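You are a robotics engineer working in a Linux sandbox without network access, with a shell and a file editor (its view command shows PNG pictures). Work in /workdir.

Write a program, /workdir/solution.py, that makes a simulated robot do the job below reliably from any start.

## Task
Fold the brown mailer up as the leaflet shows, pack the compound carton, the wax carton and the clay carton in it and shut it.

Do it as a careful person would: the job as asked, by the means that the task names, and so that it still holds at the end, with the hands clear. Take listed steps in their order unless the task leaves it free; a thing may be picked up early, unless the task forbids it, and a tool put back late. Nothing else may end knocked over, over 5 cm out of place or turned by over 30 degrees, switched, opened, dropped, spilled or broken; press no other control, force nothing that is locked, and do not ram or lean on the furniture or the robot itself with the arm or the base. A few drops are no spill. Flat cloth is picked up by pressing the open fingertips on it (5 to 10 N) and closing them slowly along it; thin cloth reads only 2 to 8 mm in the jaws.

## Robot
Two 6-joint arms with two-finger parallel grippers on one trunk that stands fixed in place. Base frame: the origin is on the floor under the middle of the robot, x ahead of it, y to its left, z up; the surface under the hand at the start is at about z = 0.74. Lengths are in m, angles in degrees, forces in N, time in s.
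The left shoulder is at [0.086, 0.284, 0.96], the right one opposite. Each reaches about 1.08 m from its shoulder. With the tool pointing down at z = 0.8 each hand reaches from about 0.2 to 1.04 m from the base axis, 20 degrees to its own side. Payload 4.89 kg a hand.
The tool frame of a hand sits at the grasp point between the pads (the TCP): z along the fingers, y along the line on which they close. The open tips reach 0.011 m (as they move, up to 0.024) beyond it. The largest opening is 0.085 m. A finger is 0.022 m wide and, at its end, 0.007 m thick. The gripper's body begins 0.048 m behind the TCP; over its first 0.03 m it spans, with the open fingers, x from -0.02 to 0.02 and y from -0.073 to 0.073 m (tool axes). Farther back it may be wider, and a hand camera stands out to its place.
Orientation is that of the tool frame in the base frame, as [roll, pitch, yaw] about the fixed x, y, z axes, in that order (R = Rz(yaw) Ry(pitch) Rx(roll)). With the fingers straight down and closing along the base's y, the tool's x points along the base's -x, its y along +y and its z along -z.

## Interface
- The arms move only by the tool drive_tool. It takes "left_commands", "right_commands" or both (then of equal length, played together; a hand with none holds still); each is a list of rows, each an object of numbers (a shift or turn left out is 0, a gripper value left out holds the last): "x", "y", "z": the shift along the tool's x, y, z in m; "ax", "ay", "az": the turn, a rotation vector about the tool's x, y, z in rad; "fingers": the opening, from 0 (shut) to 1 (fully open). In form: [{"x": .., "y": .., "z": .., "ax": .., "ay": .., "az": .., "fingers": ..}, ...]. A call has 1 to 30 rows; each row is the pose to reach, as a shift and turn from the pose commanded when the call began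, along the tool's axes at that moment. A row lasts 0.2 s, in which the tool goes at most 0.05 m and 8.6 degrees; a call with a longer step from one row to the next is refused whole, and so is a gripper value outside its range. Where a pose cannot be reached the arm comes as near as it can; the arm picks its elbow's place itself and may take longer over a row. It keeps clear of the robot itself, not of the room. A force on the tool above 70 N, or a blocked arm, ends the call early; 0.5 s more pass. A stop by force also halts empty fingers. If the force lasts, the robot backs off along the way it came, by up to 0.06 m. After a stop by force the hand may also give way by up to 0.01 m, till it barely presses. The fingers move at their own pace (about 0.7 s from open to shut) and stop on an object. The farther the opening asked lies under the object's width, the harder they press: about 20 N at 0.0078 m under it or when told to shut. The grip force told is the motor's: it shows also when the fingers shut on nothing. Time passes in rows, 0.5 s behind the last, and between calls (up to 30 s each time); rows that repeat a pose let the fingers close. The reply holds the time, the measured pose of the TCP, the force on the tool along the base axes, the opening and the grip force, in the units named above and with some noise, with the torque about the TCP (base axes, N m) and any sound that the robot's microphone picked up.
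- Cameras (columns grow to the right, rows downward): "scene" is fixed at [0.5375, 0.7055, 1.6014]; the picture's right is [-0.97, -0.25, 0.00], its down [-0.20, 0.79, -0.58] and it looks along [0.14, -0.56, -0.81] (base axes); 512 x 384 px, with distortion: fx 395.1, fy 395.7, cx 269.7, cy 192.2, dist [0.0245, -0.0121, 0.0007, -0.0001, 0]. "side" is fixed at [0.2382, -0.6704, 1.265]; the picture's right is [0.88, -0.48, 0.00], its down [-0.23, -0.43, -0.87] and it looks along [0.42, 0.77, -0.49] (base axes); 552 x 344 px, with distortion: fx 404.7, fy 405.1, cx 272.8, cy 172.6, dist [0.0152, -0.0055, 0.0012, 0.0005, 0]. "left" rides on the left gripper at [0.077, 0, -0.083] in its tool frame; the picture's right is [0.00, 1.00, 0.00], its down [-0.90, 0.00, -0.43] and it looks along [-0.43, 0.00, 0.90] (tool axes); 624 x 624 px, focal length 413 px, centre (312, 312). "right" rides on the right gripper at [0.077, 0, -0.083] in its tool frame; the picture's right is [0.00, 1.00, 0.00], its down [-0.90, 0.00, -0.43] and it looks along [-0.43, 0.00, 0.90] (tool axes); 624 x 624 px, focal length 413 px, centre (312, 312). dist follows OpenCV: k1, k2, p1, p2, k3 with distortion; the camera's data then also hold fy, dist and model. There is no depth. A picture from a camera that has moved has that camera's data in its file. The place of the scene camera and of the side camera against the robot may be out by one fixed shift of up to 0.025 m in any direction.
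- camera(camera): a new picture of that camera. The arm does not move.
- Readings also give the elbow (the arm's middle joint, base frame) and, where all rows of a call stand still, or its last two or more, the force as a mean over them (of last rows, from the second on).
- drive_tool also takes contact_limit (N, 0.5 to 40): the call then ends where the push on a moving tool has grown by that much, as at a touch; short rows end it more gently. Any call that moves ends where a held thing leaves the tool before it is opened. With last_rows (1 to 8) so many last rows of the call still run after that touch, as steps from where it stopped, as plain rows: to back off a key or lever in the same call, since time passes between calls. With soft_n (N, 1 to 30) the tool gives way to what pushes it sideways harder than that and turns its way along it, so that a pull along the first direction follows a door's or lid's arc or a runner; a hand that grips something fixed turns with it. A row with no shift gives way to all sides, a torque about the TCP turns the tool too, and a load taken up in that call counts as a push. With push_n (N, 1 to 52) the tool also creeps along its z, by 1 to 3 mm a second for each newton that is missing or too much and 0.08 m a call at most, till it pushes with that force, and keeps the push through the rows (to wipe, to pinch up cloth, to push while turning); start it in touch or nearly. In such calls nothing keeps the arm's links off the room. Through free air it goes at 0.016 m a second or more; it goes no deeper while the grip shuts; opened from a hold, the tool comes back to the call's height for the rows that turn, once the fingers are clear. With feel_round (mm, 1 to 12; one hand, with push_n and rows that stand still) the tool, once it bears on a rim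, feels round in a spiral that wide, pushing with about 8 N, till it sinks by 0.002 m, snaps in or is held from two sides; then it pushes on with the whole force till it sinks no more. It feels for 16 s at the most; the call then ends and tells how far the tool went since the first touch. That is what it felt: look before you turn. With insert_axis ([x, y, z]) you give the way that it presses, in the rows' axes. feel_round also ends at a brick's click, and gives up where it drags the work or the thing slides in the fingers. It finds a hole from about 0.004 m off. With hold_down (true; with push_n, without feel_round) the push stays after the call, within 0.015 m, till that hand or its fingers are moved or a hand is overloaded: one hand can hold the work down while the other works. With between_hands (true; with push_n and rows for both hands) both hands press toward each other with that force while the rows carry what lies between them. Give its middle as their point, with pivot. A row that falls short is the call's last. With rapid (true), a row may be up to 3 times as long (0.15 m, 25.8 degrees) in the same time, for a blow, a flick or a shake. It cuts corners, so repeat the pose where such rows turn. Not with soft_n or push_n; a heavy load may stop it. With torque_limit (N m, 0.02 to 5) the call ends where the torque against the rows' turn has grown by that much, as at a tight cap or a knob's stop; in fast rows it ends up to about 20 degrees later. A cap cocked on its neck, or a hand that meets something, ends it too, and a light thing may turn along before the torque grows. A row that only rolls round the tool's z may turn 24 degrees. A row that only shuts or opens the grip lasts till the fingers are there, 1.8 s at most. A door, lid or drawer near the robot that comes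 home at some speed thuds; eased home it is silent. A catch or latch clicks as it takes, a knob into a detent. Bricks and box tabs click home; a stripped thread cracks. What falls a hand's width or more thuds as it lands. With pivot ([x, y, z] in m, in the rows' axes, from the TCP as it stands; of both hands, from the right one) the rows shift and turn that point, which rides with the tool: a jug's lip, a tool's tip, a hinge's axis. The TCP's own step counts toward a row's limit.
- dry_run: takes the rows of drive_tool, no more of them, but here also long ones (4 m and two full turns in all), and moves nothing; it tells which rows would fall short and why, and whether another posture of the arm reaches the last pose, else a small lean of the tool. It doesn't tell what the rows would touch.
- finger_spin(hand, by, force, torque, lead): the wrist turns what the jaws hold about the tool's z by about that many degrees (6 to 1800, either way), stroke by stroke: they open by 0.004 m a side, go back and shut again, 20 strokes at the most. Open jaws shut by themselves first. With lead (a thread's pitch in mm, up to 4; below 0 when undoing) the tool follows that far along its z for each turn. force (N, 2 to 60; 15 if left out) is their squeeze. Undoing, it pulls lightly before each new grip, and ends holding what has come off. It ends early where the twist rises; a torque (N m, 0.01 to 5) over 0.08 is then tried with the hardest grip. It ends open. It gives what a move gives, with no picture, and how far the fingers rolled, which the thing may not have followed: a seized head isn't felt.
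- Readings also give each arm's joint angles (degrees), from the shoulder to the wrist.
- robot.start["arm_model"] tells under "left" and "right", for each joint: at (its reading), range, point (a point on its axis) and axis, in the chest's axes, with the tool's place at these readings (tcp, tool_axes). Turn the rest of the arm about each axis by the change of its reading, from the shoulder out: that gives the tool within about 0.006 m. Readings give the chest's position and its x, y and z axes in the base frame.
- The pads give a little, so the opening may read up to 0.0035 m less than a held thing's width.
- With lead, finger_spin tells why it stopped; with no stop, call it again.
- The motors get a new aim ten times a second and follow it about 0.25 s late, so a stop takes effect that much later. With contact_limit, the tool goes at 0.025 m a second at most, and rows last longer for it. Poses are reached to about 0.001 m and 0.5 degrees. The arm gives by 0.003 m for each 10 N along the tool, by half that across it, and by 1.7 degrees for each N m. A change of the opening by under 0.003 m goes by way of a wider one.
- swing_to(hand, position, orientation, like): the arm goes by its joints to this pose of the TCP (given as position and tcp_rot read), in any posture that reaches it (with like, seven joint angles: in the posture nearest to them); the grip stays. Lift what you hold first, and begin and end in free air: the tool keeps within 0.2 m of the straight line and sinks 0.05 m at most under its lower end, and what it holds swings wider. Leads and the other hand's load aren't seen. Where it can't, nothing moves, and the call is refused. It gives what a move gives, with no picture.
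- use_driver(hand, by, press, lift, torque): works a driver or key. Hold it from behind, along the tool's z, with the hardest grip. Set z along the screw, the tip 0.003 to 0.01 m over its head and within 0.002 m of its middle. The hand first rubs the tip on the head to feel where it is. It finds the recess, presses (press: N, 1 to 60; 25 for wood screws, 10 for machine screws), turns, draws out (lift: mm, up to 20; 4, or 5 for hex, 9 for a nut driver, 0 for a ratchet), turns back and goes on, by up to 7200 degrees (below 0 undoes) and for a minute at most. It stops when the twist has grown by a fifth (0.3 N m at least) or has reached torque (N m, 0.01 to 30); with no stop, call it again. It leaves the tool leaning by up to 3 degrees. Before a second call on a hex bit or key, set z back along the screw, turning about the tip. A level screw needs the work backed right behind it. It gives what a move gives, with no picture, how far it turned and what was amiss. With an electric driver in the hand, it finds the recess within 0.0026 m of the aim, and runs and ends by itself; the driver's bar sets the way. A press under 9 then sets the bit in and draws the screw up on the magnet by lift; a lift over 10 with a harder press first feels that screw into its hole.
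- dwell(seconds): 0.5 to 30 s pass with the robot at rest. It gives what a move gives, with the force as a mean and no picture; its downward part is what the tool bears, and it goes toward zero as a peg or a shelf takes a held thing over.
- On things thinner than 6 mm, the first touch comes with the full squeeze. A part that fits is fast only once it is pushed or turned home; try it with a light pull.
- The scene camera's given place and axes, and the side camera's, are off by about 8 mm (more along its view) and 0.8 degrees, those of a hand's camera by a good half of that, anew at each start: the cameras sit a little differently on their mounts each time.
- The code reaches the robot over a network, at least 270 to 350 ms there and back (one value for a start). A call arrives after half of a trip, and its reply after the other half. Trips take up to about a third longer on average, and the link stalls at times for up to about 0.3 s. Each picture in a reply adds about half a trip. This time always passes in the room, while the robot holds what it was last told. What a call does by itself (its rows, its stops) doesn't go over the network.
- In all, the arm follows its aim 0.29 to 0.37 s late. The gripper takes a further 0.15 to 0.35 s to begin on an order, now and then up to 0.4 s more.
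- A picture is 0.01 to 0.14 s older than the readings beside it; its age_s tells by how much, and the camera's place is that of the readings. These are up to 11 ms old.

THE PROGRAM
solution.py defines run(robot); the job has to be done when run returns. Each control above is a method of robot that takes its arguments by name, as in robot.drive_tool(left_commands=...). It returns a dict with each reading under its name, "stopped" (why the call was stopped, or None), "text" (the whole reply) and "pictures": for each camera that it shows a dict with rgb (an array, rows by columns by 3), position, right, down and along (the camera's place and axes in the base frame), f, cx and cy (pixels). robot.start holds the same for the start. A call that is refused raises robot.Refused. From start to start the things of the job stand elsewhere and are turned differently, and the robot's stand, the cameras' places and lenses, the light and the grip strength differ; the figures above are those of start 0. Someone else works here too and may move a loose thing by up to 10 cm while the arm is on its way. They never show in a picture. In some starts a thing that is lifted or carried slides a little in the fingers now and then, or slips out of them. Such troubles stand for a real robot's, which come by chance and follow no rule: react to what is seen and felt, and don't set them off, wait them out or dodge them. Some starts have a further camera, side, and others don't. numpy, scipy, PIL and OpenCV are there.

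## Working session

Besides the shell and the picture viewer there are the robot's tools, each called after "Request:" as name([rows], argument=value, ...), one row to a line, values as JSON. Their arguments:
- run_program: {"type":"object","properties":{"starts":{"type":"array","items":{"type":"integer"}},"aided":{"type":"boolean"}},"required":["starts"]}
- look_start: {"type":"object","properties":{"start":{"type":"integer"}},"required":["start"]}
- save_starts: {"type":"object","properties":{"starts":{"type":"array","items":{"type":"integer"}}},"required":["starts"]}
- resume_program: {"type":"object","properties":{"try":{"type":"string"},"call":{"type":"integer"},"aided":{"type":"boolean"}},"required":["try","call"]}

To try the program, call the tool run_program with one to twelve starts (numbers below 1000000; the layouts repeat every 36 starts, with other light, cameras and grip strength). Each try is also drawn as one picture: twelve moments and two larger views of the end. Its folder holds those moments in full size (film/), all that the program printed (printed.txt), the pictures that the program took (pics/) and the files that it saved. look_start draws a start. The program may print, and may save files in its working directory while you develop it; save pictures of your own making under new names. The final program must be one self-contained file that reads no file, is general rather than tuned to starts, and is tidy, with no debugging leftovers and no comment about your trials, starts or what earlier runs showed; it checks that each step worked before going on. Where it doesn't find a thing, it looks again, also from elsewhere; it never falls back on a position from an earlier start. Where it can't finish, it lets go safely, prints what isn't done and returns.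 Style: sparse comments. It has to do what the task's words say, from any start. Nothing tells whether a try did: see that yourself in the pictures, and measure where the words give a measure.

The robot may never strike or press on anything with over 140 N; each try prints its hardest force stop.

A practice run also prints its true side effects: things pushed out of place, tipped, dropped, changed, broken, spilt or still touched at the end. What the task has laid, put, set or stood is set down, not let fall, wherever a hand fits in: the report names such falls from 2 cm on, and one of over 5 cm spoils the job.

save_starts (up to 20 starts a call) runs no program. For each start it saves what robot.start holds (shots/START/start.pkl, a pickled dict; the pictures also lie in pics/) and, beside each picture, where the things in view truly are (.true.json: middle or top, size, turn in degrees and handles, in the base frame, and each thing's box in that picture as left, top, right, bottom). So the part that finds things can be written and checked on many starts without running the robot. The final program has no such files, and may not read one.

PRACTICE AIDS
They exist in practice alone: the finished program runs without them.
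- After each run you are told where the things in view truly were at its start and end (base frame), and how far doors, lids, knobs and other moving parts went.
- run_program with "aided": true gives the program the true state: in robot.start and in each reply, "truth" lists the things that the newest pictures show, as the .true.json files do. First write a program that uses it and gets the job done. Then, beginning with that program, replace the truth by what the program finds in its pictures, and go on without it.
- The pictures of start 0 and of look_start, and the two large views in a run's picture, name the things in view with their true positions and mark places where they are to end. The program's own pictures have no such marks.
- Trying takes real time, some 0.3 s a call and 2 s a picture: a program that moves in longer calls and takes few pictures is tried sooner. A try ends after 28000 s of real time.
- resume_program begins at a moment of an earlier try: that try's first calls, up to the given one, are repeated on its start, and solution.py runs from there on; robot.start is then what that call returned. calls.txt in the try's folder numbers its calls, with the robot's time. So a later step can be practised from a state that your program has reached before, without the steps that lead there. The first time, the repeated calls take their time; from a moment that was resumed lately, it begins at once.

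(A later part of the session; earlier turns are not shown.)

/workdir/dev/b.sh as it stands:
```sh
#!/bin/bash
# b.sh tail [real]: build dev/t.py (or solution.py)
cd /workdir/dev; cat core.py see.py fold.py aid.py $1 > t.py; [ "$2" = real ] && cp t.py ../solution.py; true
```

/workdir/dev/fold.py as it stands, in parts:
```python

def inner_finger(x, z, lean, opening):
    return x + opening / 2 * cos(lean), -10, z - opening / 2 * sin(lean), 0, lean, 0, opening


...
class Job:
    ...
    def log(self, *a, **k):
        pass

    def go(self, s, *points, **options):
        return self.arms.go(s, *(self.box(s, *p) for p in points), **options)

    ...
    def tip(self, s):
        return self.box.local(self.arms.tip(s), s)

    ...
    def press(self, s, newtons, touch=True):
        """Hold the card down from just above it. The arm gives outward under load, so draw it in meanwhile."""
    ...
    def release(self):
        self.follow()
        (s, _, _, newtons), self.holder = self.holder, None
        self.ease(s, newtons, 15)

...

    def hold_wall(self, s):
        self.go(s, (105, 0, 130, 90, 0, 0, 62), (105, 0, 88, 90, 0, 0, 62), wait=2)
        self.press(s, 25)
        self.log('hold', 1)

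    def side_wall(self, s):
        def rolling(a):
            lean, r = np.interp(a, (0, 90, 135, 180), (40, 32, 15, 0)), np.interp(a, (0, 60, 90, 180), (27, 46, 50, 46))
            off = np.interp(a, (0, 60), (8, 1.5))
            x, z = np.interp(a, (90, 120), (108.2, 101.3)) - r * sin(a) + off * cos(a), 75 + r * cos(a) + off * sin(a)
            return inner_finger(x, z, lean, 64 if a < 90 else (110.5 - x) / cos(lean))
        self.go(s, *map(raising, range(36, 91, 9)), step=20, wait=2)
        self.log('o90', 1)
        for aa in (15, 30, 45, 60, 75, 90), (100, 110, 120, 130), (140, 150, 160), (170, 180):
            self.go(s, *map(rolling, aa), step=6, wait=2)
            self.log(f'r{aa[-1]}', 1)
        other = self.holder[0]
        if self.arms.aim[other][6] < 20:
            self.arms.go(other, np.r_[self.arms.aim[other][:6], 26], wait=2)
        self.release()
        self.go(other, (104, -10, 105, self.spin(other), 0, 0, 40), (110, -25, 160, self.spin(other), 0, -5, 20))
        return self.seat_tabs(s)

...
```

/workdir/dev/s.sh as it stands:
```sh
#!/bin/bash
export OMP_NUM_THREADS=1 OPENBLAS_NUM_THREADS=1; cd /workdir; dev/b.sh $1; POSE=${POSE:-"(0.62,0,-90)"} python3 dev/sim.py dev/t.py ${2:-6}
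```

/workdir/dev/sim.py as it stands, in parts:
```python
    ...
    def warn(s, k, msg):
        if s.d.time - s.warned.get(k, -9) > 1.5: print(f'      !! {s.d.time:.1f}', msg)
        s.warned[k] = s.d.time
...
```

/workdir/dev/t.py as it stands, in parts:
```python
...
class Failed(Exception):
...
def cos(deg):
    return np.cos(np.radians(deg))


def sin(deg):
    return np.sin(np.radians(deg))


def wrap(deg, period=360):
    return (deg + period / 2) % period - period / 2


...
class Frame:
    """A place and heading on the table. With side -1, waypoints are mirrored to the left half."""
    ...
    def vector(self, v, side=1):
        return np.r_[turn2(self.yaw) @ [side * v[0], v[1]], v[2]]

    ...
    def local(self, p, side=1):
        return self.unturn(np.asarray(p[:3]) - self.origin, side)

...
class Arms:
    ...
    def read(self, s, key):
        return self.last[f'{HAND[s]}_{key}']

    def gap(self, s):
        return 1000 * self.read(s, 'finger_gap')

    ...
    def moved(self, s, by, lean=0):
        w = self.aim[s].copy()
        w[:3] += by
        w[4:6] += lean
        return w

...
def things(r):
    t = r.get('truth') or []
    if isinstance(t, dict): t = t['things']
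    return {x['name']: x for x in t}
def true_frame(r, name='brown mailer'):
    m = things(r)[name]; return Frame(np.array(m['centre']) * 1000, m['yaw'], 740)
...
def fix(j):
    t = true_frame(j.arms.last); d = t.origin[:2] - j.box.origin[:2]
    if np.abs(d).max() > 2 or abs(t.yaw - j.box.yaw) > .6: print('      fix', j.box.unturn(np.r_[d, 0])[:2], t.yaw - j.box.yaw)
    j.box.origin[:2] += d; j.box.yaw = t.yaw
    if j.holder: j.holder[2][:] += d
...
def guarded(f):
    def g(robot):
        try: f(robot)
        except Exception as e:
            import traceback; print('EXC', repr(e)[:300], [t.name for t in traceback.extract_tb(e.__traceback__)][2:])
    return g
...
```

```bash
cd /workdir/dev; python3 - <<'E'
s=open('fold.py').read()
a=s.index("    def hold_wall(self, s):"); b=s.index("    def side_wall(self, s):")
s=s[:a]+s[b:]
s=s.rstrip()+'''

    def grasp(self, s, place, size):
        arms, width = self.arms, size[1]
        at = Frame(place.origin, wrap(place.yaw, 180) - 90, place.origin[2])
        arms.go(s, at(1, 0, 0, 70, 0, 0, -6, width + 26), wait=1)
        arms.go(s, at(1, 0, 0, 28, 0, 0, -6, width + 26))
        if not arms.go(s, at(1, 0, 0, 7, 0, 0, -6, width + 26), step=5, contact_limit=6):
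            return False
        arms.go(s, at(1, 0, 0, 4.5, 0, 0, -6, width), grip=0, wait=4)
        self.log('grasp')
        return abs(arms.gap(s) - width) < 5 and arms.go(s, at(1, 0, 0, 120, 0, 0, -6, width), grip=0, carrying=True)

    def put_in(self, s, size, x, aside):
        arms, width = self.arms, size[1]
        self.go(s, (x, 3, 120, 0, 0, -6, width), (x, 3, 95, 0, 0, -6, width), grip=0, carrying=True, wait=2)
        self.log('over', 1)
        self.go(s, (x, 3, 30, 0, 0, -6, width), grip=0, carrying=True, step=5, contact_limit=5)
        self.go(s, (x, 3, 4, 0, 0, -6, width), grip=0, carrying=True, step=3, contact_limit=4)
        self.log('set', 1)
        z = self.tip(s)[2]
        self.go(s, (x, 3, z + 1, 0, 0, -6, width + 7), wait=2)
        self.go(s, (x, 3, 40, 0, 0, -6, width + 7), step=15)
        if aside:
            near, far = (v - width / 2 - 14 for v in (x - 6, aside))
            self.go(s, (near, 3, 40, 0, 0, -6), wait=2)
            self.go(s, (near, 3, 9, 0, 0, -6), (far, 3, 9, 0, 0, -6), step=6, wait=2)
            self.log('aside', 1)
            self.go(s, (far - 6, 3, 12, 0, 0, -6), (far - 6, 3, 40, 0, 0, -6))
        self.go(s, (self.tip(s)[0], -5, 125, 0, 0, -6, arms.aim[s][6]))

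    def hold_wall(self, s):
        self.go(s, (130, -55, 130, 0, 25, -5), (102.5, -52, 92, 0, 25, -5), wait=2)
        self.press(s, 20)
        self.log('hold', 1)

    def wing(self, s):
        """Sweep a wing round with one finger, then pinch it flat against the lid so that it stays square."""
        def at(a):
            pad = 69 - 46 * sin(a) + 1.5 * cos(a) + np.interp(a, (70, 100), (7, 0))
            opening = np.interp(a, (90, 120), (52, 73 - pad))
            return 102.7 + 46 * cos(a) + 1.5 * sin(a), pad + opening / 2, 128, 90, 59, 0, opening
        self.go(s, (250, 20, 190, 45, 40, 0, 52), (215, 118, 160, 90, 59, 0, 52), *map(at, range(-20, 91, 10)), step=30, wait=1)
        self.log('w90', 1)
        self.go(s, *map(at, (100, 110, 120, 135, 150, 165)), wait=1)
        self.log('w165', 1)
        self.go(s, (57, 67.5, 128, 90, 59, 0, 0), wait=4)
        self.log('pinched', 1)
        self.go(s, *map(at, (165, 150, 135, 120, 105, 90, 75)), (200, 50, 170, 90, 59, 0, 52), (230, -20, 200, 45, 30, 0, 52))
        self.log('wing', 1)

    def tuck(self, s):
        def at(turned, opening=0):
            lid = -turned * 20 / 75
            return 10, *HINGE + 134.5 * upright(lid) + 30 * upright(turned), 90, 0, -turned, opening
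        self.go(s, (150, 20, 320, 90, 0, 0, 70), (10, 69, 305, 90, 0, 0, 70), at(0, 70), wait=1)
        self.go(s, at(0), wait=4)
        self.log('grip', 1)
        self.go(s, *map(at, range(5, 76, 5)), wait=2)
        self.log('bent', 1)
        self.go(s, at(65), at(55), at(50), at(48, 30), at(46, 60), wait=1)
        self.arms.go(s, self.arms.moved(s, self.box.vector((0, *50 * upright(46)))))
        self.log('tuck', 1)

    def shut(self, s):
        """One finger behind the lid closes it while the other bends the tuck in past the front wall."""
        def at(lid, lean, opening):
            behind = HINGE + 100 * upright(lid) + 1.5 * upright(lid - 90)
            return 10, *behind + opening / 2 * upright(90 - lean), 90, 0, lean, opening

        def steering(lid, tuck):
            return at(lid, 90 - lid - tuck / 2, 69 * cos(tuck / 2) + 3 * sin(tuck / 2))
        above = at(-12, 20, 84)
        self.go(s, (10, 0, 330, 90, 0, 0, 84), (10, above[1] + 25, 300, *above[3:]), above, wait=1)
        self.log('behind', 1)
        self.go(s, *(at(a, 20, 84) for a in range(-6, 46, 3)), wait=1)
        self.log('l45', 1)
        self.go(s, *(steering(45 + 9 * k, 49 + 63 * k) for k in np.linspace(0, 1, 9)), step=8, wait=2)
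        self.log('l54', 1)
        self.go(s, *(steering(a, 112) for a in range(56, 71, 2)), wait=2)
        self.log('l70', 1)
        self.go(s, at(71, -20, 52), at(72, -5, 66), at(73, 10, 70), wait=1)
        self.log('l73', 1)
        self.release()
        self.go(-s, (160, -70, 140, 0, 25, -5))
        self.go(s, *(at(a, 10, 70) for a in range(75, 93, 2)), wait=3)
        self.log('l91', 1)
        self.arms.go(s, self.arms.moved(s, [0, 0, 80]), wait=3)
        self.log('shut', 2)
'''
s=s.replace("def inner_finger(","""HINGE = np.array([69, 76.5])
CARTONS = {'compound': (115, 36, 18), 'wax': (75, 50, 17), 'clay': (85, 45, 16)}


def upright(deg):
    \"\"\"The (y, z) direction that leans so far toward the mailer's front.\"\"\"
    return np.array([-sin(deg), cos(deg)])


def inner_finger(""",1)
open('fold.py','w').write(s)
E
cat > e8.py <<'E'
def run(robot):
    j = Job(robot); j.box = true_frame(robot.start)
    T = things(robot.start)
    print({n: (j.box.local(np.array(t['centre']) * 1000).round(), t['yaw']) for n, t in T.items() if 'carton' in n})
    for n, s, x, aside in ('compound', -1, 32, 64), ('wax', 1, 32, 57), ('clay', 1, -7, 0):
        if not j.grasp(s, true_frame(robot.start, n + ' carton'), CARTONS[n]): raise Failed(n)
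        j.put_in(s, CARTONS[n], x, aside)
        if n != 'wax': j.go(s, (230, -40, 180, 0, 15))
        print({n: (j.box.local(np.array(t['centre']) * 1000).round(), t['yaw']) for n, t in things(j.arms.last).items() if 'carton' in n})
    fix(j)
    j.hold_wall(-1); j.wing(1)
    j.release(); j.go(-1, (200, -60, 160, 0, 25)); j.hold_wall(1); fix(j); j.wing(-1); j.tuck(-1); j.shut(-1)
run = guarded(run)
E
POSE="(0.65,0,-90)" LOAD=side ./s.sh e8.py | cut -c1-230
```

```text
{'compound carton': (array([-417.,  -78.,    9.]), 90.0), 'wax carton': (array([444., -13.,   8.]), 90.0), 'clay carton': (array([ 422., -122.,    8.]), 90.0)}
  270 grasp    l(-417 -78 4.4) f(-0.0 -0.0 -0.6) g35.6 | F88 B89 lfe90 rfe90 lbe90 rbe90 lO89 rO89 lT85 rT85 lI89 rI89 | off [0. 0.] 0  T l:compoundcarton=11
  274 over     l(-32 3 95.2) f(0.0 -0.0 -0.6) g35.6 |  | off [0. 0.] 0  T l:compoundcarton=10
  279 set      l(-32 3 7.5) f(0.6 -0.1 0.1) g35.6 | B88 | off [0. 0.] 0  T l:compoundcarton=10
  285 aside    l(-32 3 9.1) f(0.2 -0.0 0.1) | F87 | off [0. 0.] 0  T l:compoundcarton=10 l*:compoundcarton=1
{'compound carton': (array([-61.,   3.,  12.]), -179.0), 'wax carton': (array([444., -13.,   8.]), 90.0), 'clay carton': (array([ 422., -122.,    8.]), 90.0)}
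  293 grasp    r(444 -13 4.4) f(-0.0 -0.0 -0.6) g49.6 |  | off [0. 0.] 0  T r:waxcarton=10
  297 over     r(32 3 94.9) f(0.0 -0.0 -0.6) g49.6 |  | off [0. 0.] 0  T r:waxcarton=11
  302 set      r(32 3 7.2) f(0.1 0.1 0.7) g49.6 |  | off [0. 0.] 0  T r:waxcarton=11
  308 aside    r(18 3 9.1) f(-0.2 -0.0 0.1) | F86 B87 | off [0. 0.] 0  T r:waxcarton=10 r*:waxcarton=1
{'compound carton': (array([-61.,   3.,  12.]), -179.0), 'wax carton': (array([55.,  3., 11.]), -179.0), 'clay carton': (array([ 422., -122.,    8.]), 90.0)}
  315 grasp    r(422 -122 4.4) f(0.0 0.0 -0.6) g44.6 |  | off [0. 0.] 0  T r:claycarton=10
  319 over     r(-7 3 94.7) f(0.0 -0.0 -0.6) g44.6 |  | off [0. 0.] 0  T r:claycarton=11
  324 set      r(-7 3 7.3) f(0.3 -0.1 0.2) g44.6 |  | off [0. 0.] 0  T r:claycarton=10 r*:compoundcarton=0
{'compound carton': (array([-65.,   3.,  12.]), -179.0), 'wax carton': (array([58.,  3., 11.]), -179.0), 'clay carton': (array([-7.,  3., 11.]), -179.0)}
  334 hold     l(-102 -52 79.9) f(-0.8 0.5 20.0) | B86 lT87 | off [0. 1.] 0  T r:claycarton=10 r*:compoundcarton=1 r*:waxcarton=1 l:leftwalltop=20
  340 w90      r(105 52 127.7) f(1.9 0.9 -0.6) g52.1 | B91 Lid1 lO90 rW84 | off [-4.  6.] 3  T l:leftwalltop=21 r*:rightlidwing=8 r:rightlidwing=4
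      !! 340.6 left hand body geom 5 touches left lid wing 0.9N
  341 w165     r(64 69 130.4) f(17.0 13.1 7.9) g22.1 | Lid27 lfe91 lT89 lW-5 rW110 | off [-19.  21.] 13 tilt3  T l:leftwalltop=21 r:rightlidwing=20 r:lid=5 l*:leftlidwing=5
  343 pinched  r(58 68 127.7) f(2.5 1.2 -0.5) | Lid6 lfe90 lT90 lW0 rW109 | off [-24.  23.] 15  T l*:leftlidwing=7 l:leftwalltop=22 r:lid=4 r:rightlidwing=32
  346 wing     | B89 rW65 | off [-24.  24.] 15  T l:leftwalltop=12 r:rightlidwing=2
EXC Failed('the finger found nothing to touch') ['hold_wall', 'press', 'touch_down']
robot 353s, real 10s, calls 52, fmax 32
```

```bash
cd /workdir/dev; python3 - <<'E'
s=open('fold.py').read()
a=s.index("    def hold_wall(self, s):"); b=s.index("    def wing(self, s):")
s=s[:a]+'''    def hold_wall(self, s):
        self.go(s, (140, -30, 140, 90, 12, 0, 66), (110, -20, 90, 90, 12, 0, 66), wait=2)
        self.press(s, 40)
        self.log('hold', 1)

    def hold_corner(self, s):
        self.go(s, (150, -60, 130, 0, 35), (100, -52, 94, 0, 35), wait=2)
        self.press(s, 25)
        self.log('hold', 1)

'''+s[b:]
s=s.replace("return 10, *behind","return -25, *behind").replace("self.go(s, (10, 0, 330, 90, 0, 0, 84), (10, above[1] + 25","self.go(s, (-25, 0, 330, 90, 0, 0, 84), (-25, above[1] + 25")
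open('fold.py','w').write(s)
E
cat > e8.py <<'E'
def cart(j): print({n[:4]: (*j.box.local(np.array(t['centre']) * 1000).round().tolist(), round(t['yaw'] - j.box.yaw)) for n, t in things(j.arms.last).items() if 'carton' in n})
def pack(j):
    for n, s, x, aside in ('compound', -1, 32, 64), ('wax', 1, 32, 57), ('clay', 1, -7, 0):
        if not j.grasp(s, true_frame(j.arms.robot.start, n + ' carton'), CARTONS[n]): raise Failed(n)
        j.put_in(s, CARTONS[n], x, aside)
        if n != 'wax': j.go(s, (230, -40, 180, 0, 15))
        cart(j); fix(j)
def lid(j):
    j.hold_wall(-1); j.wing(1)
    j.release(); j.go(-1, (200, -60, 160, 45, 25)); j.hold_wall(1); fix(j); j.wing(-1); j.tuck(-1)
    j.release(); j.go(1, (150, -60, 140, 60, 25)); j.hold_corner(1); fix(j); j.shut(-1); cart(j)
def run(robot):
    j = Job(robot); j.box = true_frame(robot.start)
    pack(j); lid(j)
run = guarded(run)
E
POSE="(0.65,0,-90)" LOAD=side ./s.sh e8.py | cut -c1-200 | tail -n +14
```

```text
{'comp': (-65.0, 3.0, 12.0, -90), 'wax ': (58.0, 3.0, 11.0, -90), 'clay': (-7.0, 3.0, 11.0, -90)}
  336 hold     l(-110 -20 75.7) f(-2.1 1.1 39.7) g70.3 | B86 | off [1. 1.] 0  T r:claycarton=10 r*:compoundcarton=1 r*:waxcarton=1 l:leftwalltop=10
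  341 w90      r(105 52 128.0) f(1.9 0.7 0.4) g52.2 | B88 Lid4 lfe91 lbe91 lO90 rW88 | off [-0.  5.] 2  T l:leftwalltop=12 r*:rightlidwing=30 r:rightlidwing=3
  343 w165     r(73 72 135.6) f(46.2 13.5 22.1) g22.5 | B89 Lid13 lfe92 lbe90 lO91 lT86 lW-6 rW102 | off [-10.  16.] 9 tilt4  T l:leftwalltop=17 r:rightlidwing=48 l*:leftlidwing=3
  344 pinched  r(58 67 127.7) f(2.9 -0.2 -0.4) | B88 Lid-4 lW0 rW132 | off [-9. 17.] 9  T l*:leftlidwing=7 l:leftwalltop=19 r:rightlidwing=46
  348 wing     | B86 Lid-1 lbe92 lO90 lT85 rW74 | off [-7. 17.] 9  T l:leftwalltop=18 r:rightlidwing=3
  357 hold     r(110 -20 72.9) f(2.6 -1.0 39.8) g71.2 | Lid0 lfe90 lbe90 lO89 | off [-6. 17.] 10  T l:leftwalltop=17 r:rightwalltop=37
      fix [-6.3 16.7] 10.0
  362 w90      l(-105 52 128.1) f(-1.9 0.8 0.2) g52.2 | B89 Lid4 rfe91 rO90 lW86 rW73 | off [3. 6.] -3  T r:rightwalltop=36 l*:leftlidwing=23 l:leftlidwing=4
  364 w165     l(-69 71 132.8) f(-33.8 14.6 13.9) g22.2 | B90 Lid14 rfe92 rO91 rT87 lW104 rW83 | off [14. 19.] -11 tilt3  T l:leftlidwing=35 r:rightwalltop=38 r*:rightlidwing=7
  365 pinched  l(-58 67 127.8) f(-2.9 0.1 -0.5) | B89 Lid-3 rT86 lW125 rW74 | off [12. 19.] -11  T l:leftlidwing=30 r*:rightlidwing=7 r:rightwalltop=37
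  369 wing     | B88 Lid0 rO90 lW70 | off [10. 20.] -12  T l:leftlidwing=3 r:rightwalltop=34
  373 grip     l(-10 70 243.7) f(-1.7 0.1 8.0) g16.2 | B85 Lid-2 Tk59 rbe92 rT85 lW69 | off [ 9. 21.] -12  T r:rightwalltop=33 l:tuckflap=35
  377 bent     l(-9 86 212.3) f(1.4 -1.7 4.4) g3.1 | Lid-14 Tk100 rW73 | off [ 8. 21.] -11  T l:tuckflap=22 r:rightwalltop=32
  380 tuck     | Lid0 Tk54 | off [ 7. 21.] -11  T l:tuckflap=23 r:rightwalltop=31
  389 hold     r(100 -52 77.1) f(4.8 -0.3 24.1) | B86 Tk53 rfe91 rbe91 | off [ 3. 21.] -12  T r:rightwalltop=27 r:rightouterwall=2
      fix [ 2.6 21.2] -12.0
      !! 390.3 left out of reach 0.025 q=[ 22.  64.   0.   2.  51.  85. -70.]
      !! 390.5 arm link touches leftL0 lid
  392 behind   l(25 53 191.2) f(-1.1 0.2 8.5) g85.9 | B91 Lid15 Tk75 rfe90 rbe90 lT87 rT89 rW71 | off [ -7. -11.] 5  T r:rightouterwall=23 r:rightwalltop=16 l:tuckflap=15
  396 l45      l(25 -39 164.4) f(-1.9 1.8 5.4) g85.5 | Lid19 Tk95 lT86 rT94 rI87 lW80 rW60 | off [ -1. -50.] 13  T l:tuckflap=5 r:rightouterwall=23 r*:rightwalltop=4 r*:rightouterwall=25 r*:rightlidwi
      !! 397.0 left hand body geom 1 touches tuck flap 1.8N
  398 l54      l(28 -29 139.7) f(5.1 -5.4 30.8) g41.6 | B90 Tk168 lT88 rT91 rI89 lW75 rW52 | off [ -0. -91.] 22  T l:lid=11 l:tuckflap=5 r*:rightlidwing=4 r*:rightouterwall=18 l*:tuckflap=17 l*:lid=9 
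  400 l70      l(33 -36 137.0) f(2.7 2.6 4.6) g42.6 | Lid22 Tk162 rO89 lT87 rT93 rI88 lW81 rW42 | off [ -0. -90.] 21 STOP force over 70 N  T l*:lid=18 l*:tuckflap=38 l:tuckflap=2 r:table=18 r*:rightli
  400 l73      l(35 -48 137.5) f(3.1 2.8 6.8) g53.4 | Lid24 Tk149 lT88 rT92 rW37 | off [ -0. -89.] 21 STOP force over 70 N  T l*:lid=12 l*:tuckflap=66 l:tuckflap=2 r:table=18
      !! 400.7 right hand body geom 1 touches right lid wing 4.2N
      !! 401.8 arms within 17 mm (parts 5,4)
  406 l91      l(25 -65 91.8) f(-3.0 -7.1 35.8) g87.1 r(159 -71 131.8) f(0.0 0.0 -0.0) | F88 B85 Lid88 Tk106 lT86 rT90 lI91 lW91 rW-14 | off [-10. -79.] 16 tilt15  T l*:lid=23 l*:tuckflap=42 l:tuckfla
  407 shut     r(159 -71 131.8) f(0.0 0.0 -0.0) | Lid42 Tk98 lT85 rT85 lI89 rI89 lW87 rW22 | off [-15. -69.] 16  T l*:frontwall=3 l:lid=30 l:tuckflap=22
{'comp': (-66.0, -92.0, 12.0, -70), 'wax ': (41.0, -28.0, 11.0, -80), 'clay': (-14.0, -52.0, 11.0, -73)}
robot 407s, real 18s, calls 76, fmax 77
```

```bash
cd /workdir/dev; cat > e9.py <<'E'
def run(robot):
    j = Job(robot); j.box = true_frame(robot.start)
    pack(j); j.hold_wall(-1)
E
sed -n '1,7p' e8.py | cat - e9.py > e9b.py; POSE="(0.65,0,-90)" LOAD=side SAVE=packed ./s.sh e9b.py | tail -1
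cat > e9.py <<'E'
def run(robot):
    j = Job(robot); j.box = true_frame(robot.start); j.arms.aim[1][6] = 52
    j.holder = -1, j.arms.tip(-1)[:2], j.box.origin[:2].copy(), 40
    j.wing(1)
E
sed -i 's/if s.d.time - s.warned.get(k, -9) > 1.5/if s.d.time - s.warned.get(k, -9) > float(os.environ.get("GAP", 1.5))/' sim.py
GAP=.25 TRACE=2 POSE="(0.65,0,-90)" LOAD=packed ./s.sh e9.py | cut -c1-170 | head -30
```

```text
robot 335s, real 8s, calls 44, fmax 40
      !! 338.6 right geom 49 rightaf on right lid wing 12N at [162.  80. 150.] n [-1. -0.  0.] tool [-11.  39.  13.]
  341 w90      r(106 52 131.4) f(1.9 0.8 0.3) g52.2 | F86 B88 Lid4 lfe90 rfe90 lbe90 rbe90 lO90 rO89 lT85 rT85 lI89 rI89 rW87 | off [-1.  3.] 2  T l:leftwalltop=12 r*:rig
      !! 341.4 right geom 50 rightaf on right lid wing 2N at [102.  12. 139.] n [-1.  -0.1 -0. ] tool [-11.  34.  20.]
  343 w165     r(74 72 139.6) f(46.8 12.5 24.0) g23.5 | B89 Lid13 lfe92 lO91 lT86 lW-5 rW105 | off [-10.  14.] 8 tilt3  T l:leftwalltop=17 r:rightlidwing=18 r:lid=30 l*:l
  344 pinched  r(72 78 139.3) f(47.7 22.6 23.0) g4.9 | B91 Lid10 lW-6 rW115 | off [-12.  13.] 8 tilt3  T l*:leftlidwing=10 l:leftwalltop=16 r:lid=33 r:rightlidwing=32
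  348 wing     | Lid0 lO90 lW0 rW63 | off [-8. 10.] 6  T l*:leftlidwing=8 l:leftwalltop=17 r:lid=22 r:rightlidwing=33
robot 348s, real 2s, calls 4, fmax 62
```

```bash
cd /workdir/dev; python3 - <<'E'
s=open('fold.py').read()
s=s.replace("opening = np.interp(a, (90, 120), (52, 73 - pad))","opening = np.interp(a, (70, 90, 130, 165), (50, 96 - pad, 90 - pad, 76 - pad))")
s=s.replace("(250, 20, 190, 45, 40, 0, 52), (215, 118, 160, 90, 59, 0, 52), *map(at, range(-20, 91, 10))","(250, 20, 190, 45, 40, 0, 50), (225, 135, 170, 90, 59, 0, 50), *map(at, range(-40, 91, 10))")
open('fold.py','w').write(s)
E
GAP=.25 TRACE=6 POSE="(0.65,0,-90)" LOAD=packed ./s.sh e9.py | cut -c1-170 | head -30
```

```text
  342 w90      r(106 61 131.4) f(2.9 0.8 0.4) g71.1 | F86 B91 Lid5 lfe90 rfe90 lbe90 rbe90 lO90 rO89 lT85 rT85 lI89 rI89 rW89 | off [ 2. -2.] -1  T l:leftwalltop=10 r*:ri
  344 w165     r(60 66 131.0) f(1.6 -0.7 -0.7) g21.4 | B88 Lid-2 rW159 | off [ 2. -1.] 0  T l:leftwalltop=10 r:rightlidwing=4 r:lid=2
      !! 344.1 right geom 56 rightbf on lid 6N at [ 62.  72. 120.] n [-0.  1.  0.] tool [11. -3. 24.]
  345 pinched  r(59 68 131.2) f(3.4 1.0 -0.0) g2.8 | B89 Lid1 rW180 | off [ 2. -1.] 0  T l:leftwalltop=10 r:lid=7 r:rightlidwing=6
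  349 wing     | B88 Lid0 rW105 | off [ 4. -1.] 0  T l:leftwalltop=10 r:lid=2 r:rightlidwing=3
robot 349s, real 2s, calls 5, fmax 40
```

```bash
cd /workdir/dev; python3 - <<'E'
s=open('fold.py').read()
s=s.replace("opening = np.interp(a, (70, 90, 130, 165), (50, 96 - pad, 90 - pad, 76 - pad))","opening = np.interp(a, (70, 90, 130, 160), (50, 96 - pad, 90 - pad, 71.4 - pad))")
s=s.replace('''(100, 110, 120, 135, 150, 165)), wait=1)
        self.log('w165', 1)
        self.go(s, (57, 67.5, 128, 90, 59, 0, 0), wait=4)
        self.log('pinched', 1)
        self.go(s, *map(at, (165, 150, 135,''','''(100, 110, 120, 130, 140, 150, 160)), wait=5)
        self.log('w160', 1)
        self.go(s, *map(at, (150, 135,''')
a=s.index("    def shut(self, s):")
s=s[:a]+'''    def shut(self, s):
        """One finger behind the lid closes it while the other bends the tuck in past the front wall."""
        def behind(lid):
            return HINGE + 112 * upright(lid) + 1.5 * upright(lid - 90)

        def at(lid, lean, opening):
            return -25, *behind(lid) + opening / 2 * upright(90 - lean), 90, 0, lean, opening

        def steering(lid, tuck):
            y, z = HINGE + 134.5 * upright(lid) + 32 * upright(lid + tuck) + 1.5 * upright(lid + tuck - 90) - behind(lid)
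            return at(lid, np.degrees(np.arctan2(z, -y)), np.hypot(y, z))
        above = at(-9, 0, 84)
        self.go(s, (-25, 0, 290, 90, 0, 0, 84), (-25, above[1], 280, *above[3:]), above, wait=1)
        self.log('behind', 1)
        self.go(s, *(at(a, np.interp(a, (0, 35), (0, 20)), 84) for a in range(-6, 46, 3)), wait=1)
        self.log('l45', 1)
        self.go(s, *(steering(45 + 9 * k, 45 + 67 * k) for k in np.linspace(0, 1, 9)), step=8, wait=2)
        self.log('l54', 1)
        self.go(s, *(steering(a, 112) for a in range(56, 71, 2)), wait=2)
        self.log('l70', 1)
        self.go(s, at(71, -25, 45), at(72, -5, 60), at(73, 10, 64), wait=1)
        self.log('l73', 1)
        self.release()
        self.go(-s, (160, -70, 140, 0, 25, -5))
        self.go(s, *(at(a, 10, 64) for a in range(75, 93, 2)), wait=3)
        self.log('l91', 1)
        self.arms.go(s, self.arms.moved(s, [0, 0, 80]), wait=3)
        self.log('shut', 2)
'''
s=s.replace("(150, 20, 320, 90, 0, 0, 70), (10, 69, 305, 90, 0, 0, 70)","(150, 0, 300, 90, 0, 0, 70), (10, 69, 295, 90, 0, 0, 70)")
open('fold.py','w').write(s)
E
sed -n '1,11p' e8.py > e9.py; cat >> e9.py <<'E'
def run(robot):
    j = Job(robot); j.box = true_frame(robot.start); j.arms.aim[1][6] = 52
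    j.holder = -1, j.arms.tip(-1)[:2], j.box.origin[:2].copy(), 40
    j.hold_wall = lambda s, f=j.hold_wall: s == 1 and f(s)
    lid(j)
E
TRACE=8 POSE="(0.65,0,-90)" LOAD=packed ./s.sh e9.py | cut -c1-210
```

```text
  342 w90      r(106 61 131.4) f(2.9 0.8 0.4) g71.1 | F86 B91 Lid5 lfe90 rfe90 lbe90 rbe90 lO90 rO89 lT85 rT85 lI89 rI89 rW89 | off [ 2. -2.] -1  T l:leftwalltop=10 r*:rightlidwing=4 l*:leftlidwing=0 r:rightlid
  345 w160     r(62 62 131.1) f(1.9 -0.4 -0.5) g20.6 | B89 Lid0 rW158 | off [ 2. -1.] 0  T l:leftwalltop=10 r:rightlidwing=4 r:lid=2
  348 wing     | B87 rW91 | off [ 4. -1.] 0  T l:leftwalltop=10 r:lid=1 r:rightlidwing=3
      !! 348.5 left geom 29 leftaf on left wall top 9N at [-108.   15.   76.] n [-0.2  0.   1. ] tool [-8. 36. 15.]
      !! 355.9 right geom 56 rightbf on right wall top 8N at [109.  23.  76.] n [ 0.2 -0.   1. ] tool [  3. -41.  16.]
  358 hold     r(111 -20 76.6) f(2.1 1.1 39.7) g70.3 | lO89 rW92 | off [ 3. -1.] 0  T l:leftwalltop=9 r*:rightlidwing=0 r:rightwalltop=10
      fix [ 3.3 -0.9] 0.0
  364 w90      l(-105 61 128.1) f(-2.8 1.3 0.2) g71.1 | B91 Lid5 rO90 lW89 rW91 | off [-1. -2.] 0  T r:rightwalltop=10 l*:leftlidwing=4 l:leftlidwing=4
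  366 w160     l(-61 61 127.9) f(-1.9 -0.3 -0.5) g20.6 | B89 Lid0 lW158 rW90 | off [-1. -1.] 0  T l:leftlidwing=4 r:rightwalltop=10 l:lid=2
  370 wing     | B87 lW91 | off [-2. -1.] 0  T l:lid=1 l:leftlidwing=2 r:rightwalltop=10
      !! 373.6 left geom 29 leftaf on tuck flap 18N at [  4.  72. 277.] n [ 0. -1.  0.] tool [-11.   1. -14.]
  374 grip     l(-10 69 242.7) f(-1.5 5.6 5.5) | B89 Lid2 Tk-1 | off [-4. -1.] 0  T r:rightwalltop=10 l:tuckflap=18
  378 bent     l(-10 86 212.0) f(-1.8 -1.1 6.0) g2.4 | B85 Lid-13 Tk93 rbe91 | off [-5. -1.] 0  T l:tuckflap=15 r:rightwalltop=10
  381 tuck     | Lid0 Tk48 | off [-6. -1.] 0  T l:tuckflap=9 r:rightwalltop=10
      !! 380.6 right geom 50 rightaf on right wall top 9N at [108. -54.  76.] n [ 0.2 -0.   1. ] tool [-7. 36. 15.]
  390 hold     r(100 -52 77.2) f(3.1 0.7 24.3) | B86 rfe91 lW90 rW89 | off [-8. -1.] 0  T r:rightwalltop=10
      fix [-8.  -0.7] 0.0
      !! 392.0 left hand body geom 1 touches tuck flap 4.2N
  393 behind   l(25 46 187.5) f(-0.3 -0.5 1.7) g84.4 | Lid-1 Tk64 | off [-1.  0.] 0  T r:rightwalltop=11 r:rightouterwall=2 l:lid=4 l*:tuckflap=4
      !! 395.6 left geom 35 leftbf on tuck flap 10N at [ 39. -72. 208.] n [ 0.   0.9 -0.3] tool [-11. -44.  -2.]
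  397 l45      l(24 -49 174.3) f(-4.0 -2.9 9.6) g87.0 | B91 Lid41 Tk26 rbe90 rW90 | off [-4.  0.] 0  T l:lid=9 l*:tuckflap=1 r:rightouterwall=15 r:rightwalltop=12 l:tuckflap=21 r*:rightwalltop=6 r*:rightouterwa
  400 l54      l(24 -34 135.9) f(-2.6 1.2 4.5) g71.2 | Tk88 rfe90 | off [-4.  1.] 0  T l:lid=12 l:tuckflap=27 r*:rightouterwall=15
  402 l70      l(25 -46 105.4) f(-2.1 -0.9 5.2) g71.3 | Lid57 Tk87 lW91 rW91 | off [-5.  1.] 0  T l:lid=16 l:tuckflap=21 r*:rightouterwall=6 r:table=16
  404 l73      l(25 -69 117.1) f(-0.4 -1.0 2.4) g65.6 | B86 Lid80 Tk-6 rO89 lW93 rW93 | off [-6. 19.] 0  T l:lid=16 l:tuckflap=26 r:table=17 r*:rightouterwall=5
      !! 404.0 right geom 56 rightbf on table 15N at [119. -62.  -1.] n [-0. -0.  1.] tool [-11.  -5.  23.]
robot 405s, real 10s, calls 28, fmax 41Traceback (most recent call last):
  File "/workdir/dev/sim.py", line 310, in <module>
    try: ns['run'](s)
         ~~~~~~~~~^^^
  File "dev/t.py", line 602, in run
    lid(j)
    ~~~^^^
  File "dev/t.py", line 597, in lid
    j.release(); j.go(1, (150, -60, 140, 60, 25)); j.hold_corner(1); fix(j); j.shut(-1); cart(j)
                                                                             ~~~~~~^^^^
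  File "dev/t.py", line 535, in shut
    self.release()
    ~~~~~~~~~~~~^^
  File "dev/t.py", line 241, in release
    self.ease(s, newtons, 15)
    ~~~~~~~~~^^^^^^^^^^^^^^^^
  File "dev/t.py", line 236, in ease
    arms.go(s, arms.moved(s, eased / 2), arms.moved(s, eased), arms.moved(s, eased + [0, 0, rise]), wait=2)
    ~~~~~~~^^^^^^^^^^^^^^^^^^^^^^^^^^^^^^^^^^^^^^^^^^^^^^^^^^^^^^^^^^^^^^^^^^^^^^^^^^^^^^^^^^^^^^^^^^^^^^^^
  File "dev/t.py", line 167, in go
    return self.move({s: points}, **options)
           ~~~~~~~~~^^^^^^^^^^^^^^^^^^^^^^^^
  File "dev/t.py", line 151, in move
    raise Failed('an arm fell short')
Failed: an arm fell short
```

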